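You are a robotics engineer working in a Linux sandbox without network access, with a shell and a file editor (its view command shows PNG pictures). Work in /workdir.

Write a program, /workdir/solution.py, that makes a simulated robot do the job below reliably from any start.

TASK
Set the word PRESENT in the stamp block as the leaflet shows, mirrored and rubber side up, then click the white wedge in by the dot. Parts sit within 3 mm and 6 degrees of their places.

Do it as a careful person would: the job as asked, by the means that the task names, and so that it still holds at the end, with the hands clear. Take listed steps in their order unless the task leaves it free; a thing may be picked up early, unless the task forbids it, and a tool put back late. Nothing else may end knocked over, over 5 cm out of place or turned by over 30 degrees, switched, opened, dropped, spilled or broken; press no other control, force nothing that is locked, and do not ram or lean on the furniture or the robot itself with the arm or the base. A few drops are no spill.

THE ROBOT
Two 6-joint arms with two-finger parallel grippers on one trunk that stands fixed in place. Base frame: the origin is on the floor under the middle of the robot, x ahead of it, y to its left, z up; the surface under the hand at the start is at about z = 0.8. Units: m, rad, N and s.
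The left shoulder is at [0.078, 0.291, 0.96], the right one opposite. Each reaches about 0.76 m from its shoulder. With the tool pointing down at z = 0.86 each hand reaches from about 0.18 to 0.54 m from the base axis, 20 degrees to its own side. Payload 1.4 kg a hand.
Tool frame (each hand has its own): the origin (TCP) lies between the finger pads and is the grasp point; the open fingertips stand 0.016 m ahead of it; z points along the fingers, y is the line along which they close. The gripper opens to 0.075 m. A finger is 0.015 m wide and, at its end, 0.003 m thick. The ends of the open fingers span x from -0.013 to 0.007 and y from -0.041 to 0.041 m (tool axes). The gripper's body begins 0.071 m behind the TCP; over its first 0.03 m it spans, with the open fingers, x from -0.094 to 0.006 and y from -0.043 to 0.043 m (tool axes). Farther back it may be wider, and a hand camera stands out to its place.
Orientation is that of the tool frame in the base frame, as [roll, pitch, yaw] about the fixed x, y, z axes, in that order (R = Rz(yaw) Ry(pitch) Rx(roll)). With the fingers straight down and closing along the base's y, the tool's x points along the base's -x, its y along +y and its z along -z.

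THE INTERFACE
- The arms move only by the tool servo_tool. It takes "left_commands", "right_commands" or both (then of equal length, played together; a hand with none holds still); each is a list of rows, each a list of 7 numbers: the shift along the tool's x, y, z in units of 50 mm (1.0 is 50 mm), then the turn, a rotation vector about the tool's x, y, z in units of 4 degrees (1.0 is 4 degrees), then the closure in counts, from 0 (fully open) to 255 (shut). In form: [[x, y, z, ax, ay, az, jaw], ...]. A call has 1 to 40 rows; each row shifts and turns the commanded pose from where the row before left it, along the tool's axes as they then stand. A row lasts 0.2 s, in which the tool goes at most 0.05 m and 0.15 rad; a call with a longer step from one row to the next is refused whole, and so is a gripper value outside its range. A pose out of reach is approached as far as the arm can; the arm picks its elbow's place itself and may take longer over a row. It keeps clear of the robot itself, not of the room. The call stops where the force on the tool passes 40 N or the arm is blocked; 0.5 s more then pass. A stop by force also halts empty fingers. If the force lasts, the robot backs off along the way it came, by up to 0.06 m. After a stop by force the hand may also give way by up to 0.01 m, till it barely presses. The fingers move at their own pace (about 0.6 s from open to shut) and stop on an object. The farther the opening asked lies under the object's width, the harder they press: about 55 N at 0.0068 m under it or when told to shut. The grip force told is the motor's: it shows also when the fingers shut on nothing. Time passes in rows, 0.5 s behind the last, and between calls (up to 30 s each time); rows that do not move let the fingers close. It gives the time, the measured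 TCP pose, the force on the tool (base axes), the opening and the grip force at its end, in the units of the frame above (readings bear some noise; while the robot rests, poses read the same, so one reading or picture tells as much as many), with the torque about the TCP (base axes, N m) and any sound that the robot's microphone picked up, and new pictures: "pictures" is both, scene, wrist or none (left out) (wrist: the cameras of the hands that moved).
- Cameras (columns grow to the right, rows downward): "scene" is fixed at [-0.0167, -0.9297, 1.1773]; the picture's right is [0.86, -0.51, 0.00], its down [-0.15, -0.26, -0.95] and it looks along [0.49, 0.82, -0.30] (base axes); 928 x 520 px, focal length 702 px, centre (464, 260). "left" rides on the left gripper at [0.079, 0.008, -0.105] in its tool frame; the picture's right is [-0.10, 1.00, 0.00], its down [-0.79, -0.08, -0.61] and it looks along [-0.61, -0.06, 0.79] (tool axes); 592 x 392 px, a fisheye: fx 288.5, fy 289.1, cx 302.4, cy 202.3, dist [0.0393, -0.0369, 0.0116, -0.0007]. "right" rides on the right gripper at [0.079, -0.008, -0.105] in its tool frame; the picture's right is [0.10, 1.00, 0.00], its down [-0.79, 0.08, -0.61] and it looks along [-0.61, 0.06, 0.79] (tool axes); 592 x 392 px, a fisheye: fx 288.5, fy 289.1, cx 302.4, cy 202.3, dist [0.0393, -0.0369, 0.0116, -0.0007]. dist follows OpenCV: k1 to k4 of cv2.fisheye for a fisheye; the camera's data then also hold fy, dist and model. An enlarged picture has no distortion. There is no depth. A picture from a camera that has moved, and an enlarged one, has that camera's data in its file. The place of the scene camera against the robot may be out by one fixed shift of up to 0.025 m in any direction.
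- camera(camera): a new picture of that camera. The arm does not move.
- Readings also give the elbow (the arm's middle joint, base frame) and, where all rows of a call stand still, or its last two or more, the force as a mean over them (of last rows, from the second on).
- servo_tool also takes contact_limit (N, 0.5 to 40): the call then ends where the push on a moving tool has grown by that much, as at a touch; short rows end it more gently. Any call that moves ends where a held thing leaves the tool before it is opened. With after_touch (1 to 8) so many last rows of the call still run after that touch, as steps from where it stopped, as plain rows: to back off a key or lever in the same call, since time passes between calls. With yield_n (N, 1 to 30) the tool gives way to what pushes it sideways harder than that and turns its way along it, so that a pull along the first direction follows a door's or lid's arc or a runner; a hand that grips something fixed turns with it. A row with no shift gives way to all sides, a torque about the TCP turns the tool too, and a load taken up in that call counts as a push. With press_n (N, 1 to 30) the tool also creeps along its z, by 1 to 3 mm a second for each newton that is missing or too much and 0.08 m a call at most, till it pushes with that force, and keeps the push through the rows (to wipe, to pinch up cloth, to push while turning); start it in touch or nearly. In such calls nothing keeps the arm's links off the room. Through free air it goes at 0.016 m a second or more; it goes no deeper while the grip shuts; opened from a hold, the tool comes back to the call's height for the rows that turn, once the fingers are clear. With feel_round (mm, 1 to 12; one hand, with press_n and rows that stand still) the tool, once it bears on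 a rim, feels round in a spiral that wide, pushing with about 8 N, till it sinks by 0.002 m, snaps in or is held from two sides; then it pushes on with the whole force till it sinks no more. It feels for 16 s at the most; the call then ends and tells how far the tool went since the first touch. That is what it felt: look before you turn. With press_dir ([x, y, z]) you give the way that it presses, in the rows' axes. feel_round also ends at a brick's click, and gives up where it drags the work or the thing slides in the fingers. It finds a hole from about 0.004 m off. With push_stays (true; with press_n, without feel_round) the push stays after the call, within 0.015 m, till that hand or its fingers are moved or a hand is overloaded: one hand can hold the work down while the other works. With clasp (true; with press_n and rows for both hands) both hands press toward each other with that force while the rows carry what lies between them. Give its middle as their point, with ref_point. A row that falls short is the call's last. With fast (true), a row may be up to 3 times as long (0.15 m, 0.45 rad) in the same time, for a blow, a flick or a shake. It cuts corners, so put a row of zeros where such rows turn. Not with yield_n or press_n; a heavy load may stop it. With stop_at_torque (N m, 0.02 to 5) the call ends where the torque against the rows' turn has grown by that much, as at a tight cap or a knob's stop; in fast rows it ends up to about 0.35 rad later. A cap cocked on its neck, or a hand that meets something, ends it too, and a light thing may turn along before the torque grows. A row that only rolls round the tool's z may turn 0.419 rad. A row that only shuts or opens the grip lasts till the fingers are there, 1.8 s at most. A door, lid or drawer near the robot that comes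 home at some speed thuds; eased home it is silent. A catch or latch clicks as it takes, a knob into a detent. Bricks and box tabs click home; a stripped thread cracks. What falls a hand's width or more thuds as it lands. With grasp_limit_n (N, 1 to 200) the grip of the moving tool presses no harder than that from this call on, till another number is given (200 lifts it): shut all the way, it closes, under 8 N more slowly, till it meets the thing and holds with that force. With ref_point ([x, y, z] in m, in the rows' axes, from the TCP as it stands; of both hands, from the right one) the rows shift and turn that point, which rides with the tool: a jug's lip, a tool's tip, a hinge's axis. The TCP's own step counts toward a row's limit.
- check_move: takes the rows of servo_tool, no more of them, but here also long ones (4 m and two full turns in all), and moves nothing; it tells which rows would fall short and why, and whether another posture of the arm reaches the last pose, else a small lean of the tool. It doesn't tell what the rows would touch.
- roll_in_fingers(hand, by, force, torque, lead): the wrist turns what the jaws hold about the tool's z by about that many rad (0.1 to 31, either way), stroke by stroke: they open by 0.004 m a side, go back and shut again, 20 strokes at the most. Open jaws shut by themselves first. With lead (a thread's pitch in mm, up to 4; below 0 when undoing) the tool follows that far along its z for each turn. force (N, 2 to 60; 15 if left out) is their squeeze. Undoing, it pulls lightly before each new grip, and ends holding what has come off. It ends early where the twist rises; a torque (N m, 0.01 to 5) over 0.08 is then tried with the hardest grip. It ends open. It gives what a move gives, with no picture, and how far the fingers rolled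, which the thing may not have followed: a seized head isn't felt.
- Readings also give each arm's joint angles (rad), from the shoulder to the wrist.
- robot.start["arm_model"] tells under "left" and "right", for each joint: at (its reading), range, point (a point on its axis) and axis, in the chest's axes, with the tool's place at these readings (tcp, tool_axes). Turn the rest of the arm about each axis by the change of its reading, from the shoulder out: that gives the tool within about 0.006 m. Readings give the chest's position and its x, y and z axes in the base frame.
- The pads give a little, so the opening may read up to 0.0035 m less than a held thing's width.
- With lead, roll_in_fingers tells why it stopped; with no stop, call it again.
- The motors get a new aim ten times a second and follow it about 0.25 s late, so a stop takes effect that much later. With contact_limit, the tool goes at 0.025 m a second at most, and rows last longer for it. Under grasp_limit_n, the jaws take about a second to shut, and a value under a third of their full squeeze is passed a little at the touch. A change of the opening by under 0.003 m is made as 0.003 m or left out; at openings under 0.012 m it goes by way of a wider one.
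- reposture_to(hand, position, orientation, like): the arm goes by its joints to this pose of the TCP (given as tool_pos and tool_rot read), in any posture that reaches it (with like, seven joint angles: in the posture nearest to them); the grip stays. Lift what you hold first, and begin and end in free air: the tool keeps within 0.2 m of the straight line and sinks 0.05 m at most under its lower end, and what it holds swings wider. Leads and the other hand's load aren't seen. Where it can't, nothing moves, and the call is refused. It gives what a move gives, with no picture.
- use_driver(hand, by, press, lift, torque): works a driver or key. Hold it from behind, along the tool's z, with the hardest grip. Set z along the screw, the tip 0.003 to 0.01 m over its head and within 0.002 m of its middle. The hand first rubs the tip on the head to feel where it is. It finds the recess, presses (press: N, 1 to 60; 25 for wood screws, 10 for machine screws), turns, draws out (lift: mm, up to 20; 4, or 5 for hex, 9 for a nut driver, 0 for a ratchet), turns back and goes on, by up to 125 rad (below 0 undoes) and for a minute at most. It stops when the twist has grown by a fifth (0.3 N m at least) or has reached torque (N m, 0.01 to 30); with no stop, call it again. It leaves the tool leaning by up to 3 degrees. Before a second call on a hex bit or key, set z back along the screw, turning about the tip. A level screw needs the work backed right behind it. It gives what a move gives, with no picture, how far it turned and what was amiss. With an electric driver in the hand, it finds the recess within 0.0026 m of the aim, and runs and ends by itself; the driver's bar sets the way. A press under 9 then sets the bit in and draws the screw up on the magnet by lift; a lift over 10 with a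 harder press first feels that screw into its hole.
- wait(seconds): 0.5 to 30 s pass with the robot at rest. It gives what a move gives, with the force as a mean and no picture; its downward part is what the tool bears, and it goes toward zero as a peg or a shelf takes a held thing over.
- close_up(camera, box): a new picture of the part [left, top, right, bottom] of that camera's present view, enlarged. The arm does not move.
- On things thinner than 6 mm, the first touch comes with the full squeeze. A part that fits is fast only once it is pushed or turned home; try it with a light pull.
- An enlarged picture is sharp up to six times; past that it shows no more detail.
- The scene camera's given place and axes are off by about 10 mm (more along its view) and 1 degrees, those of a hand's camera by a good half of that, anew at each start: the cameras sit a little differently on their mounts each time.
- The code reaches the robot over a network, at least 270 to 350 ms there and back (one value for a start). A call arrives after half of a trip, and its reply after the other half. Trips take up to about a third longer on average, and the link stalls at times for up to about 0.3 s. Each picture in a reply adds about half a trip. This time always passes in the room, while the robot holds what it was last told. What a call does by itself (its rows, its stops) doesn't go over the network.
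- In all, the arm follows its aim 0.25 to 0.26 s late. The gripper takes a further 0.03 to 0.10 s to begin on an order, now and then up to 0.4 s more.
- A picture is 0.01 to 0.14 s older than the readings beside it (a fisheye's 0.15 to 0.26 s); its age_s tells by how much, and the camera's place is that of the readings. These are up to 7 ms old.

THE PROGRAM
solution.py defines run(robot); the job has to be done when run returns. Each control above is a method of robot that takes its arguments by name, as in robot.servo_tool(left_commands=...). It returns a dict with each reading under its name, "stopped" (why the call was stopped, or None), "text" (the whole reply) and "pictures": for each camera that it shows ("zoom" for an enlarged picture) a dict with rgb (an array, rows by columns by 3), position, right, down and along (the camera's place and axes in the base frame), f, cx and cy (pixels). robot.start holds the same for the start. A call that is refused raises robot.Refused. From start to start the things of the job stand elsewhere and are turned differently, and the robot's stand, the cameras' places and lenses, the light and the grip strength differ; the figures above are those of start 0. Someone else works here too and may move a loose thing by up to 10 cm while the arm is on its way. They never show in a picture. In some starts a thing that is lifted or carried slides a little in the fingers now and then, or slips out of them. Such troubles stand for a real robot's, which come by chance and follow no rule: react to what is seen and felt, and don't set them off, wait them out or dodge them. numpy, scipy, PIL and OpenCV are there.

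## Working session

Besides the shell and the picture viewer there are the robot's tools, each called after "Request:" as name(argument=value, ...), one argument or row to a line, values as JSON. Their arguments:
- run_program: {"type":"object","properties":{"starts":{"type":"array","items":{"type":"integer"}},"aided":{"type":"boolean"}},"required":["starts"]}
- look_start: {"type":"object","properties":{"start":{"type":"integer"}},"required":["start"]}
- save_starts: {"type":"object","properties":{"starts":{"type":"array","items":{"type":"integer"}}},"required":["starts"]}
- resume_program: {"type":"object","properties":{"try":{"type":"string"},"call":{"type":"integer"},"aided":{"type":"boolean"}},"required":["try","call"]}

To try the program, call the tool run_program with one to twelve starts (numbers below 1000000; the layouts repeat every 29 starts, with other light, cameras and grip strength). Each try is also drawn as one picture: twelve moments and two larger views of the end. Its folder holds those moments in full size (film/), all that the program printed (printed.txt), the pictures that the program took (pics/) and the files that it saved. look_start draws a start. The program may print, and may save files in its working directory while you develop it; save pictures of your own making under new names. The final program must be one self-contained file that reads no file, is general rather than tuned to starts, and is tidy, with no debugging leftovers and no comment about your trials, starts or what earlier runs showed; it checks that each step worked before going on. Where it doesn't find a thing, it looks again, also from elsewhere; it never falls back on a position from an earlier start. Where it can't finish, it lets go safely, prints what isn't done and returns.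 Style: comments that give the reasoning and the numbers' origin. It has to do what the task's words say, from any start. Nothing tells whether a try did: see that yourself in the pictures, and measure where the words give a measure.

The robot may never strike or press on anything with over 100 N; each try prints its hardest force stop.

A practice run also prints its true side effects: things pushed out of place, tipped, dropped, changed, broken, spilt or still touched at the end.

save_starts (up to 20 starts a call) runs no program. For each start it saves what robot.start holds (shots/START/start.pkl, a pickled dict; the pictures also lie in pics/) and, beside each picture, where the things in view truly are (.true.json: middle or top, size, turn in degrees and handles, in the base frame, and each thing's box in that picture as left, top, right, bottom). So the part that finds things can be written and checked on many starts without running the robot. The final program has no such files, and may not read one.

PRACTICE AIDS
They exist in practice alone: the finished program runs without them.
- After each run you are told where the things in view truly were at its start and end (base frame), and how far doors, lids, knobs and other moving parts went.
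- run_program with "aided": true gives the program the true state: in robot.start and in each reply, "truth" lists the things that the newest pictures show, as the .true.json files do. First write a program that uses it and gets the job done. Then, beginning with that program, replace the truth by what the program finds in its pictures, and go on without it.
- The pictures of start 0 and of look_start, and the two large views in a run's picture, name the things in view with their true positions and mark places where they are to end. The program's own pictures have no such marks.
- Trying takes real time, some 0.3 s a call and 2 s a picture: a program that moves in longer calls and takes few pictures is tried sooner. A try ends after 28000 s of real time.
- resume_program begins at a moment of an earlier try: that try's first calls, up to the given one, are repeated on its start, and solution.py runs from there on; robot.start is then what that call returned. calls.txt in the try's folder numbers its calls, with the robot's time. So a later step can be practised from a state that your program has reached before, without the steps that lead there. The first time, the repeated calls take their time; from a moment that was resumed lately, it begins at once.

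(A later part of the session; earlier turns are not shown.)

```bash
cd /workdir && cat src/0_head.py src/1_arm.py src/2_things.py
```

```text
"""Set PRESENT in the stamp block, mirrored and rubber side up, and click the wedge in.

The arms' readings are off by millimetres and degrees, so all fine work is judged in the hand
cameras. Each picture is fitted to the block and its board, which tells where that hand truly is.
Parts are found by colour and outline. A part that lies on its side, or that no hand can bring to
the slot the right way round, is first set down elsewhere on the board and taken anew.

Unless a comment says otherwise, places are in metres in the block's frame: origin in the middle
of its top, x away from the robot, y along the slot away from the dot, z up. A pose is a 4 x 4
matrix, and most helpers also take stacks of them.
"""
from functools import cached_property
from itertools import product

import cv2
import numpy as np
from scipy import sparse
from scipy.spatial import ConvexHull
from scipy.spatial.transform import Rotation

rad = np.radians
norm = np.linalg.norm
UP = np.array([0.0, 0.0, 1.0])


# ---------------------------------------------------------------------------------------------
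# Geometry
# ---------------------------------------------------------------------------------------------

def rot(axis, angle):
    """Rotation about the x, y or z axis (0, 1, 2)."""
    angle = np.asarray(angle, float)
    i, j = (axis + 1) % 3, (axis + 2) % 3
    R = np.zeros(angle.shape + (3, 3))
    R[..., axis, axis] = 1
    R[..., i, i] = R[..., j, j] = np.cos(angle)
    R[..., j, i], R[..., i, j] = np.sin(angle), -np.sin(angle)
    return R


def pose(R=np.eye(3), p=(0, 0, 0)):
    R, p = np.asarray(R, float), np.asarray(p, float)
    T = np.zeros(np.broadcast_shapes(R.shape[:-2], p.shape[:-1]) + (4, 4))
    T[..., :3, :3], T[..., :3, 3], T[..., 3, 3] = R, p, 1
    return T


def inv(T):
    R = np.swapaxes(T[..., :3, :3], -1, -2)
    return pose(R, -(R @ T[..., :3, 3:])[..., 0])


def apply(T, points):
    return np.asarray(points) @ np.swapaxes(T[..., :3, :3], -1, -2) + T[..., None, :3, 3]


def twist(v):
    """The pose of a shift and a rotation vector, given as six numbers."""
    v = np.array(v, float)
    return pose(Rotation.from_rotvec(v[..., 3:]).as_matrix(), v[..., :3])


def untwist(T):
    return np.concatenate([T[..., :3, 3], Rotation.from_matrix(T[..., :3, :3]).as_rotvec()], -1)


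def unit(v):
    return v / (norm(v, axis=-1, keepdims=True) + 1e-12)


def ramp(value, low, high):
    """0 at low, 1 at high."""
    return np.clip((value - low) / (high - low), 0, 1)


def grid(xs, ys, zs):
    return np.stack(np.meshgrid(xs, ys, zs, indexing="ij"), -1).reshape(-1, 3).astype(float)


def rectangle(half_x, half_y, z, x=0.0):
    """Corners of a level rectangle, anticlockwise from above."""
    return np.array([[x + a * half_x, b * half_y, z] for a, b in ((-1, -1), (1, -1), (1, 1), (-1, 1))])


def segment(a, b, step):
    """Evenly spaced points on an edge, each with the edge's direction: rows of six numbers."""
    a, b = np.asarray(a, float), np.asarray(b, float)
    n = max(1, round(norm(b - a) / step))
    return np.hstack([a + (np.arange(n)[:, None] + 0.5) / n * (b - a), np.tile(unit(b - a), (n, 1))])


def outline(corners, step):
    return np.vstack([segment(a, b, step) for a, b in zip(corners, np.roll(corners, -1, 0))])


def solid(corners):
    """The planes (outward normal, offset) that bound the convex hull of the corners."""
    planes = ConvexHull(corners).equations
    return planes[np.unique(planes.round(5) + 0.0, axis=0, return_index=True)[1]]


def hidden(eye, points, solids, skin=-2e-4):
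    """Which points the solids, thickened by skin, hide from the eye."""
    result = np.zeros(len(points), bool)
    for planes in solids:
        a = planes[:, :3] @ eye + planes[:, 3] - skin
        b = points @ planes[:, :3].T + planes[:, 3] - skin
        t = a / np.where(np.abs(a - b) < 1e-12, -1e-12, a - b)
        result |= np.where(a > b, t, 0).max(1) < np.where(a > b, 1, t).min(1).clip(None, 1)
    return result


def carried(T, solids):
    return [planes @ inv(T) for planes in solids]
# ---------------------------------------------------------------------------------------------
# The arm's kinematics (base frame), from robot.start["arm_model"]
# ---------------------------------------------------------------------------------------------

SIDES = {"left": 1, "right": -1}
# Joints: base, shoulder, elbow, wrist pitch, wrist yaw, roll. The elbow is kept 0.4 rad short of
# straight, where small shifts of the tool would need large turns.
JOINT_LOW = np.array([-2.583, -1.536, 0.4, -1.536, -1.536, -2.059])
JOINT_HIGH = np.array([2.583, 2.059, 3.054, 1.536, 1.536, 2.059])
SHOULDER, UPPER_ARM, FOREARM, WRIST = 0.02, 0.264, (0.245, 0.06), 0.074
FLANGE_TO_TCP = np.array([0.0439, 0, 0.1663])
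FORWARD = rot(1, np.pi / 2)
DOWN = rot(1, np.pi)


def arm_base(side):
    return np.array([0.06, 0.3 * SIDES[side], 0.96])


def links(side, q):
    """The poses behind each of the six joints, and last that of the tool."""
    q = np.asarray(q, float)
    steps = [pose(rot(2, q[..., 0]), arm_base(side)),
             pose(rot(1, q[..., 1]), (SHOULDER, 0, 0)),
             pose(rot(1, q[..., 2] - np.pi / 2), (0, 0, UPPER_ARM)),
             pose(rot(1, q[..., 3]), (FOREARM[0], 0, FOREARM[1])),
             pose(rot(2, q[..., 4]), (WRIST, 0, 0)),
             pose(FORWARD @ rot(2, q[..., 5])),
             pose(p=FLANGE_TO_TCP)]
    chain = steps[:1]
    for step in steps[1:]:
        chain.append(chain[-1] @ step)
    return chain


def fk(side, q):
    return links(side, q)[-1]


def ik(side, T):
    """Joint angles for a tool pose, elbow up. Out of reach, the elbow lies beyond its range."""
    R = T[..., :3, :3]
    wrist = T[..., :3, 3] - R @ FLANGE_TO_TCP - arm_base(side)
    base = np.arctan2(wrist[..., 1], wrist[..., 0])
    along = (rot(2, -base) @ R)[..., 2]
    yaw = np.arcsin(np.clip(along[..., 1], -1, 1))
    pitch = np.arctan2(-along[..., 2], along[..., 0])
    out = np.hypot(wrist[..., 0], wrist[..., 1]) - SHOULDER - WRIST * np.cos(pitch)
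    high = wrist[..., 2] + WRIST * np.sin(pitch)
    span = np.hypot(out, high)
    cosine = (UPPER_ARM ** 2 + span ** 2 - np.hypot(*FOREARM) ** 2) / (2 * UPPER_ARM * span)
    upper = np.arctan2(high, out) + np.arccos(np.clip(cosine, -1, 1))
    fore = (np.arctan2(FOREARM[1], FOREARM[0])
            - np.arctan2(high - UPPER_ARM * np.sin(upper), out - UPPER_ARM * np.cos(upper)))
    rest = np.swapaxes(rot(2, base) @ rot(1, pitch) @ rot(2, yaw) @ FORWARD, -1, -2) @ R
    return np.stack([base, np.pi / 2 - upper, np.where(np.abs(cosine) < 1, fore + upper, 0),
                     pitch - fore, yaw, np.arctan2(rest[..., 1, 0], rest[..., 0, 0])], -1)


def joint_room(q):
    """How far the tightest joint is from its limit."""
    return np.minimum(q - JOINT_LOW, JOINT_HIGH - q).min(-1)


def attitude(yaw, tilt):
    """Fingers down, turned by yaw and leaning by tilt toward the camera's side (degrees)."""
    return rot(2, rad(yaw)) @ rot(1, -rad(tilt)) @ DOWN


def nominal_mount(side):
    """The hand camera in the tool frame, as the robot's description gives it."""
    s = SIDES[side]
    right, along = np.array([-0.0976 * s, 0.9952, 0]), np.array([-0.6092, -0.0597 * s, 0.7908])
    R = Rotation.from_matrix(np.c_[right, np.cross(along, right), along]).as_matrix()
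    return pose(R, (0.0792, 0.0078 * s, -0.1047))
# ---------------------------------------------------------------------------------------------
# The things, as measured in close-ups
# ---------------------------------------------------------------------------------------------

BLOCK_X, BLOCK_Y = 0.025, 0.0875                  # half sizes
SLOT_X, SLOT_Y, SLOT_Z = 0.0116, 0.0686, -0.009   # half sizes, and the floor
BOARD_MID, BOARD_X, BOARD_Y, BOARD_Z = -0.03, 0.105, 0.23, -0.024
TABLE_Z = -0.033
DOT_Y, DOT_RADIUS = -0.078, 0.0052
CLEAT_X, CLEAT_Y, CLEAT_Z = 0.033, 0.096, -0.016  # the cleats round the block's corners
PART_Y = 0.011                                    # every part is 22 mm across the slot

# Colour as hue (degrees) and saturation in the plane of View.chroma.
COLOURS = {"orange": (62, 1.36), "blue": (250, 0.82), "red": (31, 1.17), "green": (137, 0.74),
           "yellow": (80, 1.42), "teal": (202, 0.69), "pink": (11, 0.69), "purple": (316, 0.51)}
BOARD_CHROMA = np.array([0.095, 0.247])

# The rubber letters seen from above, hence mirrored: loops of x, y in tenths of a millimetre.
GLYPHS = {
    "T": ["-67,85 67,85 67,55 17,55 17,-85 -17,-85 -17,55 -67,55"],
    "N": ["-84,85 -48,85 -48,-25 54,85 84,85 84,-85 48,-85 48,25 -54,-85 -84,-85"],
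    "E": ["-56,85 59,85 59,-85 -59,-85 -59,-55 18,-55 18,-15 -54,-15 -54,15 18,15 18,55 -56,55"],
    "S": ["-9,86 -32,80 -46,71 -46,34 -21,50 -6,55 12,51 17,41 10,29 -26,7 -45,-10 -54,-38 -48,-59 "
          "-34,-75 -18,-83 4,-86 30,-80 52,-66 52,-24 31,-43 8,-54 -10,-51 -17,-38 -10,-25 28,-1 "
          "45,14 54,40 50,58 34,76 16,83"],
    "R": ["72,85 4,85 -13,78 -26,67 -35,51 -36,26 -31,11 -14,-6 -74,-85 -30,-85 6,-34 20,-21 36,-19 "
          "36,-85 72,-85", "36,53 36,16 20,16 6,22 1,34 5,46 18,53"],
    "P": ["62,85 -8,85 -27,82 -43,75 -55,63 -63,45 -62,17 -54,2 -41,-9 -22,-15 24,-18 24,-85 62,-85",
          "22,52 22,16 -7,16 -17,20 -23,33 -18,47 -4,52"],
}

# The leaflet's order, from the slot's far end to the dot: letter, colour, width.
WORD = [("T", "orange", 0.018), ("N", "blue", 0.021), ("E", "red", 0.016), ("S", "green", 0.015),
        ("E", "red", 0.016), ("R", "yellow", 0.019), ("P", "teal", 0.017), ("wedge", None, 0.014)]
SPARES = [("L", "pink", 0.014), ("A", "purple", 0.020)]


def ground(points):
    """Height of the table, the board, the cleats or the block under the points."""
    x, y = np.abs(points[..., 0]), np.abs(points[..., 1])
    z = np.where((np.abs(points[..., 0] - BOARD_MID) < BOARD_X) & (y < BOARD_Y), BOARD_Z, TABLE_Z)
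    z = np.where((x < CLEAT_X) & (y < CLEAT_Y) & (y > SLOT_Y) & (x > 0.008), CLEAT_Z, z)
    z = np.where((x < BLOCK_X) & (y < BLOCK_Y), 0.0, z)
    return np.where((x < SLOT_X) & (y < SLOT_Y), SLOT_Z, z)


class Fixture:
    """The edges of the block and its board, against which every picture is placed."""

    def __init__(self):
        turn = np.arange(16) * np.pi / 8
        dot = np.c_[DOT_RADIUS * np.cos(turn), DOT_Y + DOT_RADIUS * np.sin(turn), np.full(16, 0.0008)]
        groups = {"rim": outline(rectangle(BLOCK_X, BLOCK_Y, 0), 0.003),
                  "foot": outline(rectangle(BLOCK_X, BLOCK_Y, BOARD_Z + 0.001), 0.004),
                  "slot": outline(rectangle(SLOT_X, SLOT_Y, 0), 0.003),
                  "floor": outline(rectangle(SLOT_X, SLOT_Y, SLOT_Z), 0.005),
                  "dot": outline(dot, 0.01),
                  "board": outline(rectangle(BOARD_X, BOARD_Y, BOARD_Z, BOARD_MID), 0.008),
                  "board foot": outline(rectangle(BOARD_X, BOARD_Y, TABLE_Z + 0.0018, BOARD_MID), 0.012)}
        self.edges = np.vstack(list(groups.values()))
        self.names = np.concatenate([[name] * len(edges) for name, edges in groups.items()])
        self.solids = [solid(grid((BOARD_MID - BOARD_X, BOARD_MID + BOARD_X), (-BOARD_Y, BOARD_Y),
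                                  (TABLE_Z, BOARD_Z)))]
        for s in (1, -1):
            self.solids += [solid(grid((s * SLOT_X, s * BLOCK_X), (-BLOCK_Y, BLOCK_Y), (BOARD_Z, 0))),
                            solid(grid((-BLOCK_X, BLOCK_X), (s * SLOT_Y, s * BLOCK_Y), (BOARD_Z, 0)))]
            self.solids += [solid(grid((s * 0.008, s * CLEAT_X), (t * SLOT_Y, t * CLEAT_Y), (BOARD_Z, CLEAT_Z)))
                            for t in (1, -1)]


FIXTURE = Fixture()
BODY, OUTSIDE, PLATE, RUBBER = range(4)           # what a spot of a picture may show
CORNER, PLATE_FOOT, LETTER_FOOT, LETTER_TOP = range(4)             # kinds of edges
BODY_TOP, PLATE_TOP = 0.0088, 0.0105              # of a stamp, from its middle


class Part:
    """A stamp or the wedge. Its frame: x along its width, y up the letter, z to the rubber side."""

    def __init__(self, name, colour, width):
        self.name, self.colour = name, colour
        self.pose = None                          # None while it is held or missing
        self.detail = 0                           # pixels to the millimetre in the picture that gave the pose
        self.seated = False
        self.symmetric = name in ("N", "wedge")   # alike after a half turn about z
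        a, b = width / 2, PART_Y
        if colour:    # a body with a chamfered foot, then a pale plate, then the rubber letter
            c, top, taper, inset = 0.012, BODY_TOP, 0.0012, 0.0012
        else:         # the wedge tapers on all sides toward its foot
            c, top, taper, inset = 0.010, 0.010, 0.005, 0.003
        self.half = np.array([a, b, c])
        rings = [rectangle(a - inset, b - inset, -c), rectangle(a, b, taper - c), rectangle(a, b, top)]
        plate = [rectangle(a - 0.001, b - 0.001, z) for z in (BODY_TOP, PLATE_TOP)] * bool(colour)
        self.pieces = [solid(np.vstack(piece)) for piece in (rings, plate) if piece]
        self.solid = solid(np.vstack(rings + plate))
        loops = [np.array([pair.split(",") for pair in loop.split()], np.float32) * 1e-4
                 for loop in GLYPHS.get(name, [])]

        # Points on its edges, each with its kind and the normals of the two faces that meet there.
        edges = [outline(ring, 0.002) for ring in rings]
        edges += [segment(p, q, 0.002) for low, high in zip(rings, rings[1:]) for p, q in zip(low, high)]
        edges, body = np.vstack(edges), self.pieces[0]
        self.skin = np.vstack([edges[:, :3], rectangle(a * 0.6, b * 0.7, c)])
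        groups = [(edges, CORNER, body[np.argsort(-(edges[:, :3] @ body[:, :3].T + body[:, 3]))[:, :2], :3])]
        raised = [(ring, PLATE_FOOT) for ring in plate[:1]]
        for k, loop in enumerate(loops):          # anticlockwise, but a hole clockwise
            loop = loop if (cv2.contourArea(loop * 1e3, True) > 0) == (k == 0) else loop[::-1]
            raised += [(np.c_[loop, np.full(len(loop), z)], kind) for z, kind in ((PLATE_TOP, LETTER_FOOT), (c, LETTER_TOP))]
        for ring, kind in raised:
            edges = outline(ring, 0.002)
            groups.append((edges, kind, np.stack(np.broadcast_arrays(np.cross(edges[:, 3:], UP), UP), 1)))
        self.edges = np.vstack([edges for edges, _, _ in groups])
        self.kinds = np.concatenate([[kind] * len(edges) for edges, kind, _ in groups])
        self.faces = np.vstack([faces for _, _, faces in groups])

        # Spots on its faces: place, normal and what they show.
        spread = np.linspace(-0.75, 0.75, 4)
        heights = (top + taper - c) / 2 + spread * (top - taper + c) / 2
        spots = [(grid(spread * (a - inset), spread * (b - inset), [-c]), -UP, BODY)]
        for s in (1, -1):
            spots += [(grid([s * a], spread * b, heights), (s, 0, 0), BODY),
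                      (grid(spread * a, [s * b], heights), (0, s, 0), BODY)]
            if colour:
                spots += [(grid([s * (a - 0.001)], spread * b, [0.0098]), (s, 0, 0), PLATE),
                          (grid(spread * a, [s * (b - 0.001)], [0.0098]), (0, s, 0), PLATE)]
        if not colour:
            spots.append((grid(spread * a, spread * b, [top]), UP, BODY))
        if loops:
            points = grid(np.linspace(0.0018 - a, a - 0.0018, 9), np.linspace(0.0018 - b, b - 0.0018, 12), [0])
            inside = np.array([[cv2.pointPolygonTest(loop * 1e3, (x * 1e3, y * 1e3), True) for loop in loops]
                               for x, y, _ in points])             # in mm
            inside = (inside * ([1] + [-1] * (len(loops) - 1))).min(1)
            spots += [(points[inside > 0.3] + c * UP, UP, RUBBER), (points[inside < -0.5] + 0.011 * UP, UP, PLATE)]
        self.spots = np.vstack([points for points, _, _ in spots])
        self.normals = np.vstack([np.tile(normal, (len(points), 1)) for points, normal, _ in spots])
        self.shows = np.concatenate([[shows] * len(points) for points, _, shows in spots])

    def settled(self, T):
        """The pose raised or lowered until the part rests on what is under it."""
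        points = apply(T, self.skin * 0.999)
        T = T.copy()
        T[..., 2, 3] += (ground(points) - points[..., 2]).max(-1)
        return T


def finger_solids(opening):
    """The gripper as far as it shows in its own camera (tool frame)."""
    # Sections of a finger: z, front x, back x, thickness.
    sections = [(0.016, 0.006, -0.006, 0.003), (-0.012, 0.007, -0.027, 0.008), (-0.062, 0.008, -0.07, 0.027)]
    solids = [solid(grid((-0.094, 0.008), (-0.06, 0.06), (-0.1, -0.058)))]
    for s, pair in product((1, -1), zip(sections, sections[1:])):
        solids.append(solid([[x, s * y, z] for z, front, back, thick in pair for x in (front, back)
                             for y in (opening / 2, opening / 2 + thick)]))
    return solids
```

```bash
cd /workdir && cat src/3_view.py src/4_find.py
```

```text
# ---------------------------------------------------------------------------------------------
# Pictures
# ---------------------------------------------------------------------------------------------

NUDGES = twist(np.eye(6) * 1e-5)


def sample(image, pixels):
    """The image between its pixels, at places given in an array of any shape."""
    flat = np.asarray(pixels, np.float32).reshape(-1, 2)
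    sheet = np.resize(flat, (len(flat) // 1024 + 1, 1024, 2))      # remap wants a 2-D table
    values = cv2.remap(image, sheet, None, cv2.INTER_LINEAR, borderMode=cv2.BORDER_REPLICATE)
    channels = image.shape[2:]
    return values.reshape((-1,) + channels)[:len(flat)].reshape(pixels.shape[:-1] + channels)


def blur(image, sigma):
    return cv2.GaussianBlur(image, (0, 0), sigma)


class View:
    """A picture of a hand camera, with the camera's pose and the fingers that stand in it."""

    def __init__(self, picture, camera_pose, fingers):
        self.rgb = picture["rgb"].astype(np.float32)
        self.focal = np.array([picture["f"], picture.get("fy", picture["f"])])
        self.centre = np.array([picture["cx"], picture["cy"]])
        self.dist = picture["dist"] if picture.get("model") == "fisheye" else None
        self.pose = camera_pose
        self.fingers = fingers                    # solids in the camera's frame
        self.placed = False                       # whether the block and board in it bear that pose out
        self.board_colour = np.array([160.0, 145.0, 118.0])        # until balance() has measured it

    @property
    def eye(self):
        return self.pose[:3, 3]

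    @cached_property
    def tone(self):
        """The root of the brightness, in which the grain is about as strong in shade as in light."""
        return np.sqrt(blur(self.rgb, max(0.6, self.focal[0] / 1100)) + 4)

    @cached_property
    def grain(self):
        """The steepness of the tone where the picture shows no edge."""
        return np.median(norm(self.tone[2::3, ::3] - self.tone[:-2:3, ::3], axis=-1)) / 2 + 0.004

    def bend(self, angle):
        """The distance from the picture's centre, in focal lengths, of a ray at this angle."""
        if self.dist is None:
            return np.tan(np.minimum(angle, 1.5))
        return angle * (1 + angle ** 2 * np.polyval(self.dist[::-1], angle ** 2))

    def pixels(self, points):
        local = (points - self.eye) @ self.pose[:3, :3]
        off_axis = np.hypot(local[..., :1], local[..., 1:2]) + 1e-12
        return local[..., :2] / off_axis * self.bend(np.arctan2(off_axis, local[..., 2:])) * self.focal + self.centre

    def sees(self, points, solids=()):
        """Which points lie in the picture, behind neither the fingers nor the given solids."""
        pixels = self.pixels(points)
        ok = ((pixels > 4) & (pixels < np.array(self.rgb.shape[1::-1]) - 5)).all(-1)
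        if self.dist is not None:
            ok &= norm(pixels - self.centre, axis=-1) < 296         # the fisheye's corners are black
        ok &= ~hidden(self.eye, points, carried(self.pose, self.fingers), skin=0.002)
        return ok & ~hidden(self.eye, points, solids)

    def scale(self, point):
        """Pixels to the millimetre at that point."""
        return self.focal[0] / norm(point - self.eye) / 1000

    def balance(self):
        """Measures the board's colour, against which all others are judged."""
        points = grid(np.linspace(-0.13, 0.07, 21), np.linspace(-0.22, 0.22, 45), [BOARD_Z])
        points = points[self.sees(points, FIXTURE.solids)]
        if len(points) > 20:
            self.board_colour = np.median(sample(self.rgb, self.pixels(points)), 0)

    def chroma(self, rgb):
        """Log ratios red/green and yellow/blue, zero on grey, and log brightness against the board."""
        logs = np.log((rgb + 6) / (self.board_colour + 6))
        return logs @ np.array([[1, 0.5], [-1, 0.5], [0, -1]]) + BOARD_CHROMA, logs.mean(-1)

    def likeness(self, rgb, colour):
        """How far each pixel looks like a part's body, like anything else, like plate, like rubber."""
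        chroma, brightness = self.chroma(rgb)
        saturation = norm(chroma, axis=-1)
        if colour is None:
            # The wedge is paler than the board, though its shaded sides take on the board's tint.
            body = np.maximum(ramp(saturation, 0.22, 0.14), ramp(saturation, 0.45, 0.35) * ramp(brightness, -0.15, -0.3))
            body *= ramp(brightness, -1.3, -0.9)
        else:
            hue, full = COLOURS[colour]
            along = chroma @ [np.cos(rad(hue)), np.sin(rad(hue))]
            across = np.abs(chroma @ [-np.sin(rad(hue)), np.cos(rad(hue))])
            body = ramp(along / full, 0.4, 0.65) * ramp(across, 0.26, 0.14)
        dull = ramp(saturation, 0.6, 0.4)
        return np.stack([body, 1 - body, dull * ramp(brightness, -0.9, -0.4), dull * ramp(brightness, -0.5, -0.9)])

    def edge_normals(self, T, edges):
        """Where the edges of a thing at pose T show, and the picture's direction across them."""
        pixels = self.pixels(apply(T, edges[:, :3]))
        along = unit(self.pixels(apply(T, edges[:, :3] + 1e-4 * edges[:, 3:])) - pixels)
        return pixels, along[:, ::-1] * [1, -1]

    def edge_slopes(self, T, edges, pixels, normals):
        """How those edges move across themselves as the thing shifts and turns in its own frame."""
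        return np.einsum("kij,ij->ik", self.pixels(apply(T @ NUDGES, edges[:, :3])) - pixels, normals) * 1e5


def profiles(image, pixels, normals, offsets, length=1.5):
    """The image along each normal, averaged over a short piece of the edge."""
    along = normals[:, ::-1] * [1, -1]
    places = pixels[:, None] + normals[:, None] * offsets[:, None]
    return np.mean([sample(image, places + along[:, None] * t) for t in np.linspace(-length, length, 5)], 0)


def nearest_peak(response, offsets, spread):
    """Place and height of each row's strongest peak, near ones being preferred."""
    rows = np.arange(len(response))
    before, middle, after = response[:, :-2], response[:, 1:-1], response[:, 2:]
    peaks = np.where((middle >= before) & (middle >= after), middle, 0)
    k = (peaks * np.exp(-0.5 * (offsets[1:-1] / spread) ** 2)).argmax(1)
    a, b, c = before[rows, k], middle[rows, k], after[rows, k]
    between = np.clip(0.5 * (a - c) / np.minimum(a - 2 * b + c, -1e-9), -0.5, 0.5)
    return offsets[k + 1] + between * (offsets[1] - offsets[0]), peaks[rows, k]


def find_edges(view, pixels, normals, reach, length=1.5):
    """The offset (pixels) and steepness (tone to the pixel) of the edge within reach of each place."""
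    step = max(0.5, reach / 12)
    offsets = np.arange(-np.ceil(reach / step) - 2, np.ceil(reach / step) + 3) * step
    tones = profiles(view.tone, pixels, normals, offsets, length)
    return nearest_peak(norm(tones[:, 2:] - tones[:, :-2], axis=-1) / (2 * step), offsets[1:-1], 0.7 * reach)


def robust_step(slopes, offsets, weights, scale, prior, pull):
    """Least squares that drop offsets far beyond scale; prior (information) draws the step to pull."""
    step = np.zeros(len(prior))
    for slack in (4, 2, 1, 1, 1):
        w = weights / (1 + ((offsets - slopes @ step) / (scale * slack)) ** 2) ** 2 / scale ** 2
        information = slopes.T @ (slopes * w[:, None]) + prior
        step = np.linalg.solve(information, slopes.T @ (w * offsets) + prior @ pull)
    return step, information


def firmness(spread, axes=np.eye(3)):
    """The information of a shift and a turn that are known to these spreads along the given axes."""
    both = np.kron(np.eye(2), axes)
    return both @ np.diag(1 / np.asarray(spread) ** 2) @ both.T
# ---------------------------------------------------------------------------------------------
# Finding a part's pose
# ---------------------------------------------------------------------------------------------

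def resting_turns(leaning):
    """Orientations 15 degrees apart: flat on each face and, if leaning, also resting on an edge."""
    tilts = rad(np.arange(0, 360, 15 if leaning else 90))
    turns = np.concatenate([rot(0, tilts), rot(1, tilts), rot(1, np.pi / 2) @ rot(2, tilts)])
    turns = turns[np.unique(turns[:, 2].round(3) + 0.0, axis=0, return_index=True)[1]]
    return (rot(2, rad(np.arange(0, 360, 15)))[:, None] @ turns).reshape(-1, 3, 3)


def lean(T):
    """The angle by which a part is off resting flat on a face."""
    return np.arccos(np.abs(T[..., 2, :3]).max(-1).clip(0, 1))


def flattened(T):
    """The pose turned the shortest way until a face is level."""
    axis = np.abs(T[2, :3]).argmax()
    up = T[:3, axis] * np.sign(T[2, axis])
    turn = Rotation.from_rotvec(unit(np.cross(up, UP)) * lean(T)).as_matrix()
    return pose(turn @ T[:3, :3], T[:3, 3])


def by_a_step(point, radius):
    """Whether a part within radius (mm) of the point could lean on a step of the ground."""
    span = np.linspace(-1, 1, 5) * (radius + 14) / 1000
    return np.ptp(ground(point + grid(span, span, [0]))) > 0


def facing(part, eyes):
    """For eyes in the part's frame: which edges show, which of them border it, and how squarely
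    each spot is seen."""
    turned = np.einsum("...ei,efi->...ef", unit(eyes[..., None, :] - part.edges[:, :3]), part.faces) > 0.05
    one, both = turned[..., 0] != turned[..., 1], turned.all(-1)
    shown = np.select([part.kinds == CORNER, part.kinds == LETTER_TOP], [one | both, one & turned[..., 1]], both)
    square = np.einsum("...si,si->...s", unit(eyes[..., None, :] - part.spots), part.normals).clip(0)
    return shown, one & (part.kinds == CORNER), square


def feature_maps(view, part, axes, distance, half):
    """A square of the picture, as a camera with these axes would show it at a pixel to the
    millimetre: four maps of likeness, then eight of straight sharp edges, one for each direction."""
    span = (np.arange(6 * half + 3) - 3 * half - 1) / 3000          # worked out three times finer
    points = view.eye + np.stack(np.broadcast_arrays(span, span[:, None], distance), -1) @ axes.T
    pixels = view.pixels(points)
    tone = sample(view.tone, pixels)
    size = (2 * half + 1,) * 2
    maps = [cv2.resize(m, size, interpolation=cv2.INTER_AREA) for m in view.likeness(tone ** 2 - 4, part.colour)]
    dx, dy = (cv2.Sobel(tone, -1, *order, scale=1 / 8) for order in ((1, 0), (0, 1)))
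    for angle in np.arange(8) * np.pi / 8:
        c, s = np.cos(angle), np.sin(angle)
        y, x = np.mgrid[-6:7, -6:7]
        line = np.exp(-0.5 * ((x * c + y * s) / 0.6) ** 2 - 0.5 * ((y * c - x * s) / 3) ** 2)
        line = (line / line.sum()).astype(np.float32)
        across = norm(cv2.filter2D(dy * np.float32(c) - dx * np.float32(s), -1, line.T[::-1]), axis=-1)
        along = cv2.filter2D(norm(dx * np.float32(c) + dy * np.float32(s), axis=-1), -1, line.T[::-1])
        sharp = (across - blur(across, 4)).clip(0)                  # leaves out soft shadows
        maps.append(blur(cv2.dilate(sharp / (sharp + along + 0.02), np.ones((3, 3))), 1.5)[1::3, 1::3])
    maps = np.array(maps, np.float32)
    seen = view.sees(points[1::3, 1::3].reshape(-1, 3)).reshape(size)
    return np.where(seen, maps, np.float32([0.5] * 4 + [0.2] * 8)[:, None, None])


def rough_poses(view, part, near, radius, count):
    """The likeliest poses within radius (mm) of a point, with their scores: every resting
    orientation is slid over the picture as a template."""
    turns = resting_turns(by_a_step(near, radius))
    ahead = unit(near - view.eye)
    right = unit(np.cross(ahead, view.pose[:3, 1]))
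    axes, distance = np.c_[right, np.cross(ahead, right), ahead], norm(near - view.eye)
    half = radius + 24                             # no part reaches 24 mm from its middle
    maps = feature_maps(view, part, axes, distance, half)

    def project(points):
        local = points @ np.swapaxes(turns, 1, 2) @ axes
        return local[..., :2] * 1000 * distance / (distance + local[..., 2:])

    shown, border, square = facing(part, (view.eye - near) @ turns)
    places = project(part.edges[:, :3])
    along = project(part.edges[:, :3] + 1e-4 * part.edges[:, 3:]) - places
    direction = np.round(np.arctan2(along[..., 1], along[..., 0]) * 8 / np.pi).astype(int) % 8
    length = shown * norm(along, axis=-1)
    terms = [(places, 4 + direction, length / length.sum(1, keepdims=True)),
             (project(part.spots), part.shows, square / square.sum(1, keepdims=True) * (1 if part.colour else 0.3))]
    if part.colour:
        terms.append((places + 2 * unit(places), OUTSIDE, 0.6 * border / border.sum(1, keepdims=True)))
    side = 2 * half + 1
    cells = np.hstack([(kind * side + half + at[..., 1].round()) * side + half + at[..., 0].round()
                       for at, kind, _ in terms]).astype(int)
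    weights = np.hstack([weight for _, _, weight in terms])
    rows, columns = np.nonzero(weights)
    used, which = np.unique(cells[rows, columns], return_inverse=True)
    templates = sparse.csr_matrix((weights[rows, columns].astype(np.float32), (rows, which)))
    shifts = np.array([s for s in product(range(-radius, radius + 1), repeat=2) if np.hypot(*s) <= radius])
    scores = templates @ maps.ravel()[used[:, None] + shifts @ [1, side]]
    best = scores.max(1) - 0.02 * (lean(pose(turns)) > 0.1)

    found = []
    for k in np.argsort(-best)[:30 * count]:
        ray = axes @ np.r_[shifts[scores[k].argmax()] / 1000, distance]
        T = pose(turns[k], view.eye + ray)
        for _ in range(3):                         # along the line of sight, onto what it rests on
            T[:3, 3] = view.eye + ray * (part.settled(T)[2, 3] - view.eye[2]) / ray[2]
        if all(difference(part, T, other) > 0.005 for _, other in found):
            found.append((best[k], T))
            if len(found) == count:
                break
    return found


def difference(part, A, B):
    """How far the part's corners lie apart between two poses."""
    corners = grid((-1, 1), (-1, 1), (-1, 1)) * part.half
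    twins = [corners, corners * [-1, -1, 1]][:1 + part.symmetric]
    return min(norm(apply(A, corners) - apply(B, twin), axis=-1).max() for twin in twins)


def shown_edges(view, part, T, solids):
    """The indices of the part's edge points that the view shows, and which of them border it."""
    eye = apply(inv(T), [view.eye])[0]
    shown, border, _ = facing(part, eye)
    shown &= ~hidden(eye, part.edges[:, :3], part.pieces)
    shown[shown] = view.sees(apply(T, part.edges[shown, :3]), solids)
    return np.flatnonzero(shown), border[shown]


def match_edges(view, part, T, solids, reach):
    """Looks within reach (mm) of each shown edge point for an edge with the right colours on its
    two sides. Gives the offsets (mm), their slopes, how clear each find is and how much it counts."""
    shown, border = shown_edges(view, part, T, solids)
    edges, kinds, (wall, floor) = part.edges[shown], part.kinds[shown], np.swapaxes(part.faces[shown], 0, 1)
    scale = view.scale(T[:3, 3])
    pixels, normals = view.edge_normals(T, edges)
    # The normals are to point away from the body's colour, or away from the dark letter.
    inward = np.where((kinds == PLATE_FOOT)[:, None], wall - floor, np.where((kinds == LETTER_FOOT)[:, None], floor - wall, -wall - floor))
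    normals *= -np.sign(((view.pixels(apply(T, edges[:, :3] + 1e-4 * inward)) - pixels) * normals).sum(1))[:, None]

    reach, beside = max(1.5, reach * scale), max(1.5, 0.5 * scale)              # pixels
    step = max(0.5, reach / 14)
    side = int(np.ceil(beside / step))
    count = int(np.ceil(reach / step)) + 1
    offsets = np.arange(-count - side, count + side + 1) * step
    tones = profiles(view.tone, pixels, normals, offsets, 0.6 * scale)
    steepness = norm(np.gradient(tones, step, axis=1), axis=-1)[:, side:-side]
    body, light = view.likeness(tones ** 2 - 4, part.colour)[BODY], np.log(tones.mean(-1))
    inner, outer = body[:, :-2 * side], body[:, 2 * side:]
    crease, letter = ((kinds == CORNER) & ~border)[:, None], (kinds >= LETTER_FOOT)[:, None]
    # White paper looks like the wedge, so what lies beyond its outline matters less.
    right = np.where(crease, inner * outer, inner * (1 - (0.85 if part.colour else 0.5) * outer))
    right = np.where(letter, (1 - inner) * ramp(light[:, 2 * side:] - light[:, :-2 * side], 0, 0.12), right)
    offset, height = nearest_peak(steepness * (0.03 + right), offsets[side:-side], 0.7 * reach)
    at = np.arange(len(offset)), np.round(offset / step).astype(int).clip(-count, count) + count
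    clarity = ramp(steepness[at] / view.grain, 1.5, 5) * ramp(right[at], 0.05, 0.5)
    # Light may fall alike on the two faces of a crease.
    worth = np.where(crease[:, 0], 0.4, 1) * min(1, scale / 3)
    return offset / scale, view.edge_slopes(T, edges, pixels, normals) / scale, clarity, worth


def fit_part(views, part, T, rule, prior, solids, reaches=(2.5, 1.5, 1.0, 0.7)):
    """The pose near T whose edges fit the pictures, drawn by prior to the pose that rule(T) gives."""
    for reach in reaches:
        offsets, slopes, clarity, worth = map(np.concatenate, zip(*(match_edges(view, part, T, solids, reach) for view in views)))
        R, aim = T[:3, :3], rule(T)
        slopes = (slopes.reshape(-1, 2, 3) @ R.T).reshape(-1, 6)
        pull = untwist(pose(aim[:3, :3] @ R.T, aim[:3, 3] - T[:3, 3]))
        step, _ = robust_step(slopes, offsets, 0.3 * clarity * worth, reach / 3, prior, pull)
        T = pose(twist(step)[:3, :3] @ R, T[:3, 3] + step[:3])
    return T


def fit_resting(views, part, T, solids):
    """Refines the pose of a part that lies on the ground, flat or leaning as it is in T."""
    if lean(T) > 0.05:
        T = fit_part(views, part, T, part.settled, firmness((0.01, 0.01, 0.004, 0.2, 0.2, 0.3)), solids)
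    if lean(T) <= 0.05:
        T = fit_part(views, part, T, lambda A: part.settled(flattened(A)),
                     firmness((0.01, 0.01, 0.0005, 0.01, 0.01, 0.3)), solids)
    return T


def agreement(views, part, T, solids):
    """How well the pictures bear a pose out: the shares of its edges and of its colours found."""
    # Sums and weights. The weights start above zero, so a pose that explains more counts for more.
    edge_hits, colour_hits = [(0, 8)], [(0, 4)]
    for view in views:
        scale = view.scale(T[:3, 3])
        worth = min(1, scale / 3)
        offsets, _, clarity, counts = match_edges(view, part, T, solids, 1.0)
        edge_hits.append((clarity * ramp(np.abs(offsets) * min(1, scale / 2), 0.6, 0.25) @ counts, counts.sum()))
        _, border, square = facing(part, apply(inv(T), [view.eye])[0])
        points, shows, weights = apply(T, part.spots), part.shows, square
        if part.colour:
            rim = apply(T, part.edges[border, :3])
            ahead = unit(T[:3, 3] - view.eye)
            outward = rim - T[:3, 3]
            points = np.vstack([points, rim + 0.0015 * unit(outward - np.outer(outward @ ahead, ahead))])
            shows, weights = np.r_[shows, [OUTSIDE] * len(rim)], np.r_[weights, [0.5] * len(rim)]
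        weights = weights * view.sees(points, solids) * worth
        likeness = view.likeness(sample(view.rgb, view.pixels(points)), part.colour)
        colour_hits.append((likeness[shows, np.arange(len(points))] @ weights, weights.sum()))
    return np.array([np.divide(*np.sum(hits, 0)) for hits in (edge_hits, colour_hits)])


def locate(views, part, near, radius, solids):
    """Poses near a point that the first picture suggests, refined in all: (score, pose), best first."""
    found = []
    for _, T in rough_poses(views[0], part, near, radius, 16 if by_a_step(near, radius) else 7):
        T = fit_resting(views, part, T, solids)
        found.append((agreement(views, part, T, solids).mean() - 0.03 * (lean(T) > 0.1), T))
    return sorted(found, key=lambda pair: -pair[0])
```

```bash
cd /workdir && cat src/5_scene.py src/6_room.py
```

```text
# ---------------------------------------------------------------------------------------------
# Finding the fingers, the block, the leaflet and the loose parts
# ---------------------------------------------------------------------------------------------

# A finger's outline as its camera sees it (tool frame, y from the finger's inner face): down the
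# outer front edge, across the tip and back up the inner rear edge.
FINGER_OUTLINE = np.array([[7.6, 20.3, -45], [6.5, 7.6, -11.7], [6.0, 3.0, 16], [6.0, 0.4, 16],
                           [-6.7, 0.4, 16.3], [-31.5, 0.4, -18]]) / 1000


def fit_mount(picture, side, opening):
    """The camera's true pose in the tool frame, from the open fingers' outlines; None if unclear."""
    corners = FINGER_OUTLINE + [0, opening / 2, 0]
    edges = np.vstack([segment(a, b, 0.002) for a, b in zip(corners, corners[1:])])
    edges = np.vstack([edges, edges * [1, -1, 1, -1, 1, -1]])
    view = View(picture, nominal_mount(side), [])
    light = view.tone.mean(2)
    pixels, normals = view.edge_normals(np.eye(4), edges)
    inward = view.pixels(np.c_[np.full(len(edges), -0.005), np.sign(edges[:, 1]) * (opening / 2 + 0.006),
                               np.full(len(edges), -0.02)]) - pixels
    outward = -np.sign(np.median((inward * normals).sum(1)))
    # The mount may be out by some 5 mm, and by more along the view: try all shifts to 3 times that.
    shifts = grid(np.arange(-14, 15), np.arange(-14, 15), np.arange(-24, 25, 3)) / 1000 @ view.pose[:3, :3].T
    places, beside = view.pixels(edges[::3, :3] + shifts[:, None]), 1.5 * outward * normals[::3]
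    contrast = (sample(light, places + beside) - sample(light, places - beside)).clip(-1, 3).mean(1)
    T = pose(p=shifts[contrast.argmax()])
    for reach in (3, 2, 1.5, 1.5):
        pixels, normals = view.edge_normals(T, edges)
        offsets = np.arange(-reach - 1, reach + 1.1, 0.25)
        rise = np.gradient(profiles(light, pixels, normals, offsets), axis=1) * 4 * outward
        offset, steepness = nearest_peak(rise, offsets, reach)
        slopes = view.edge_slopes(T, edges, pixels, normals)
        step, _ = robust_step(slopes, offset, 0.3 * ramp(steepness, 0.1, 1), reach / 5,
                              firmness([0.02] * 3 + [0.01] * 3), untwist(inv(T)))
        T = T @ twist(step)
    fitting = (np.abs(offset - slopes @ step) < 0.5) & (steepness > 0.3)
    return inv(T) @ view.pose if fitting.mean() > 0.65 else None


def plan_view(view, xs, ys, z):
    """The picture laid onto a level plane, rows along x: its points, colours and what is seen."""
    points = grid(xs, ys, [z])
    shape = (len(xs), len(ys))
    return (points.reshape(shape + (3,)), sample(view.rgb, view.pixels(points)).reshape(shape + (3,)),
            view.sees(points).reshape(shape))


def guess_block(view):
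    """Likely poses of the block in a view posed in the base frame: a reddish bar on a yellowish board."""
    cell = 0.004
    points, rgb, seen = plan_view(view, np.arange(0.15, 0.85, cell), np.arange(-0.55, 0.55, cell), 0.8 - TABLE_Z - 0.01)
    logs = np.log(rgb + 6)
    red = (logs[..., 0] - logs[..., 1]).clip(0, 0.45)
    yellow = (logs[..., 0] - logs[..., 2]).clip(0, 0.45)
    red, yellow = (np.where(seen, m, m[seen].mean()).astype(np.float32) for m in (red, yellow))
    found = []
    for yaw in rad(np.arange(-30, 31, 6)):
        x, y, _ = (grid(np.arange(-45, 46), np.arange(-72, 73), [0]) * cell @ rot(2, yaw)).T.reshape(3, 91, 145)
        score = 0
        for image, outside in ((red, np.maximum(np.abs(x) - BLOCK_X, np.abs(y) - BLOCK_Y)),
                               (yellow, np.maximum(np.abs(x - BOARD_MID) - BOARD_X, np.abs(y) - BOARD_Y))):
            inner, ring = outside < 0, (outside > 0.005) & (outside < 0.035)
            score = score + cv2.filter2D(image, -1, (inner / inner.sum() - ring / ring.sum()).astype(np.float32))
        best = np.unravel_index(score.argmax(), score.shape)
        found.append((score[best], pose(rot(2, yaw), points[best] + 0.01 * UP)))
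    return [T for _, T in sorted(found, key=lambda pair: -pair[0])[:3]]


def fit_fixture(view, covariance, solids, rough):
    """How the block and board seem displaced in a view, the covariance of that, and the share of
    their edges that fit. If rough, their colours first draw the fit in from 30 pixels away."""
    T, prior = np.eye(4), np.linalg.inv(covariance)
    logs = np.log(view.tone ** 2 + 4)
    red, yellow = (logs[..., 0] - logs[..., 1]).clip(0, 0.45), (logs[..., 0] - logs[..., 2]).clip(-0.1, 0.4)
    for reach in (30, 24, 16, 10) * rough + (6, 4, 3, 3):
        moved = carried(T, solids)
        ok = view.sees(apply(T, FIXTURE.edges[:, :3]), moved)
        if reach > 6:                              # only where the block and the board end
            far = (np.cross(FIXTURE.edges[:, 3:], UP) * (view.eye - FIXTURE.edges[:, :3])).sum(1) < 0
            ok &= np.isin(FIXTURE.names, ("foot", "board foot")) | np.isin(FIXTURE.names, ("rim", "board")) & far
        if ok.sum() < 30:
            return np.eye(4), covariance, 0.0
        edges = FIXTURE.edges[ok]
        pixels, normals = view.edge_normals(T, edges)
        if reach > 6:
            offsets = np.arange(-reach - 5.0, reach + 5.5)
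            of_board = np.isin(FIXTURE.names[ok], ("board", "board foot"))[:, None]
            sums = np.where(of_board, *(profiles(m, pixels, normals, offsets) for m in (yellow, red))).cumsum(1)
            rise = (sums[:, :-10] + sums[:, 10:] - 2 * sums[:, 5:-5]) / 5
            offset, height = nearest_peak(rise, offsets[5:-5] + 0.5, reach)
            weights, scale = ramp(height, 0, 0.12) ** 2, reach / 6
        else:
            offset, steepness = find_edges(view, pixels, normals, reach)
            weights, scale = ramp(steepness, 0, 0.6) ** 2, reach / 4
        slopes = view.edge_slopes(T, edges, pixels, normals)
        # Neighbouring points of an edge err alike, so five count as one.
        step, information = robust_step(slopes, offset, weights / 5, scale, prior, untwist(inv(T)))
        T = T @ twist(step)
    return T, np.linalg.inv(information), np.mean((np.abs(offset - slopes @ step) < 1) & (weights > 0.1))


# The leaflet's stand (origin in the middle of its foot): a sheet that leans back by 30 degrees.
LEAFLET_FOOT, LEAFLET_LENGTH, LEAFLET_HALF = -0.099, 0.309, 0.21
# Its brown drawings of the block, as corners in mm: to the left of its middle, and up the sheet.
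LEAFLET_DRAWINGS = [[(192, 212), (102, 201), (105, 173), (194, 187)], [(87, 200), (-203, 200), (-203, 152), (87, 160)],
                    [(197, 77), (118, 69), (124, 17), (197, 26)], [(88, 103), (-48, 87), (-45, 45), (90, 63)],
                    [(-62, 88), (-199, 88), (-199, 49), (-62, 49)]]


def find_leaflet(views):
    """The pose of the leaflet's stand beside the board, and how well its drawings match."""
    across, up, _ = grid(np.arange(-200, 201, 12), np.arange(8, 240, 12), [0]).T
    brown = np.array([any(cv2.pointPolygonTest(np.float32(d), (a, u), False) > 0 for d in LEAFLET_DRAWINGS)
                      for a, u in zip(across, up)]) * 1.0
    sheet = np.c_[LEAFLET_FOOT + up / 2000, across / 1000, 0.002 + up / 1000 * np.cos(rad(30))]
    centre = np.array([-0.04, -0.5, 0.0])
    for span in ((0.13, 0.12, 0.27), (0.02, 0.02, 0.05)):
        places = centre + grid(*(np.linspace(-s, s, 13) for s in span))
        poses = pose(rot(2, places[:, 2]), np.c_[places[:, :2], np.full(len(places), TABLE_Z)])
        points = apply(poses, sheet)
        match = 0
        for view in views:
            pixels = view.pixels(points)
            chroma, brightness = view.chroma(sample(blur(view.rgb, 1.5), pixels))
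            height, width = view.rgb.shape[:2]
            seen = (brightness > -1.3) & (np.abs(pixels - [width / 2, height / 2]) < [width / 2, height / 2]).all(-1)
            looks_brown = ramp(chroma[..., 0], 0.06, 0.18)
            match = match + (seen * (looks_brown - 0.3) * (brown - brown.mean())).mean(1) / brown.var()
        centre = places[match.argmax()]
    return poses[match.argmax()], match.max()


def colour_spots(view, colours):
    """For each colour, the places on or round the board where the picture shows a patch of it
    that is about as large as a part. The wedge (None) stands out only against the board."""
    cell = 0.002
    points, rgb, seen = plan_view(view, np.arange(-0.26, 0.2, cell), np.arange(-0.36, 0.36, cell), -0.016)
    found = {}
    for colour in colours:
        patch = view.likeness(rgb, colour)[BODY] * seen
        if colour is None:
            behind = view.eye + (points - view.eye) * (BOARD_Z - view.eye[2]) / (-0.016 - view.eye[2])
            patch *= (ground(behind) > TABLE_Z) * (norm(view.chroma(rgb)[0], axis=-1) < 0.2)
            patch = cv2.morphologyEx(patch, cv2.MORPH_OPEN, np.ones((3, 3)))
        if colour == "orange":                     # the block's brown is much the same hue
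            patch *= 1 - 0.8 * hidden(view.eye, (points - 0.007 * UP).reshape(-1, 3), FIXTURE.solids[1:], 0.002).reshape(seen.shape)
        amount = blur(patch, 0.008 / cell)
        peaks = (amount == cv2.dilate(amount, np.ones((11, 11)))) & (amount > 0.1)
        found[colour] = points[peaks][np.argsort(-amount[peaks])[:3]]
    return found
# ---------------------------------------------------------------------------------------------
# What the arms must keep clear of
# ---------------------------------------------------------------------------------------------

TIP = grid((0.006, -0.0065), (0, 0.003), [0.016])  # a fingertip's corners; y from its inner face


def hand_balls(opening):
    """Balls (x, y, z, radius) in the tool frame that stand for the gripper and its camera. Away
    from the fingertips the radius includes room for a degree or two of error."""
    balls = []
    # Sections of a finger: z, rear x, thickness, radius.
    for z, back, thick, radius in ((0.016, -0.0065, 0.003, 0), (0.008, -0.012, 0.0045, 0), (0, -0.018, 0.006, 0),
                                   (-0.012, -0.027, 0.008, 0.001), (-0.026, -0.041, 0.013, 0.002),
                                   (-0.04, -0.057, 0.019, 0.003), (-0.051, -0.09, 0.022, 0.003)):
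        xs = np.linspace(back, 0.006, 2 + int((0.006 - back) / 0.016))
        for s in (1, -1):
            balls += [(x, s * (opening / 2 + thick), z, radius) for x in xs]
            balls += [(x, s * opening / 2, z, radius) for x in (xs[0], xs[-1])]
    balls += [(*p, 0.005) for p in grid(np.linspace(-0.092, 0.004, 5), (-0.045, -0.022, 0, 0.022, 0.045), [-0.068])]
    balls += [(*p, 0.008) for p in grid((-0.09, -0.044, 0.002), (-0.042, 0.042), [-0.09])]
    balls += [(x, y, z, 0.005) for x, z in ((0.099, -0.114), (0.082, -0.13), (0.086, -0.1)) for y in (-0.017, 0.017)]
    balls += [(x, 0, -0.116, 0.012) for x in (0.015, 0.04, 0.065)]
    balls += [(-0.044, 0, z, 0.038) for z in (-0.11, -0.14, -0.17)]
    return np.array(balls)


# Balls on the forearm and on the wrist's first link, by their place in the chain of links().
ARM_BALLS = {2: np.array([(x, 0, 0.06, 0.045) for x in (0.05, 0.1, 0.15, 0.2, 0.245)]),
             3: np.array([(0.035, 0, 0.04, 0.04), (0.074, 0, 0.06, 0.043), (0.074, 0, 0.0, 0.035)])}


class Room:
    """The surroundings as convex solids."""

    def __init__(self, parts, leaflet, parked):
        """parts: those that stand in the way; parked: the other hand's tool pose."""
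        things = [grid((BOARD_MID - BOARD_X, BOARD_MID + BOARD_X), (-BOARD_Y, BOARD_Y), (-0.1, BOARD_Z)),
                  grid((-BLOCK_X, BLOCK_X), (-BLOCK_Y, BLOCK_Y), (-0.1, 0)),
                  # The painter's things behind the board: pens and a lid close by, then a jar, then bottles.
                  grid((0.145, 0.5), (-0.6, 0.6), (-0.1, TABLE_Z + 0.02)),
                  grid((0.086, 0.5), (0.165, 0.26), (-0.1, TABLE_Z + 0.016)),
                  grid((0.135, 0.5), (0.08, 0.2), (-0.1, TABLE_Z + 0.09)),
                  grid((0.24, 0.5), (-0.6, 0.6), (-0.1, 0.25)),
                  apply(parked, grid((-0.11, 0.11), (-0.07, 0.07), (-0.3, 0.03)))]
        things += [grid((-CLEAT_X, CLEAT_X), (s * SLOT_Y, s * CLEAT_Y), (-0.1, CLEAT_Z)) for s in (1, -1)]
        # A stamp's rubber is narrower than its body, so its box ends at the plate.
        things += [apply(part.pose, grid((-1, 1), (-1, 1), (-1, 0.9)) * part.half) for part in parts]
        # The stand: its sheet, taken as 16 mm thick so that it cannot slip between the hand's balls,
        # its foot plate, and the space between its two props.
        sheet = pose(rot(1, rad(30)), (LEAFLET_FOOT, 0, 0))
        ends = (-LEAFLET_HALF - 0.003, LEAFLET_HALF + 0.003)
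        things += [apply(leaflet @ sheet, grid((-0.002, 0.014), ends, (0, LEAFLET_LENGTH))),
                   apply(leaflet, grid((LEAFLET_FOOT, -LEAFLET_FOOT), ends, (-0.1, 0.003))),
                   apply(leaflet, [(x, y, z) for x, z in ((-0.099, 0), (0.03, 0.22), (0.099, 0)) for y in (-0.135, 0.135)])]
        self.things = [(corners.min(0) - 0.07, corners.max(0) + 0.07, solid(corners).astype(np.float32))
                       for corners in things]

    def gaps(self, points):
        """The distance of each point from the nearest solid, up to 7 cm."""
        flat = points.reshape(-1, 3).astype(np.float32)
        x, y, z = np.ascontiguousarray(flat.T)
        gaps = np.minimum(z - TABLE_Z, 0.07)
        for low, high, planes in self.things:
            near = np.flatnonzero((x > low[0]) & (x < high[0]) & (y > low[1]) & (y < high[1]) & (z < high[2]))
            beyond = planes[:, :3] @ flat[near].T + planes[:, 3:]
            gaps[near] = np.minimum(gaps[near], norm(beyond.clip(0), axis=0) + beyond.max(0).clip(None, 0))
        return gaps.reshape(points.shape[:-1])
```

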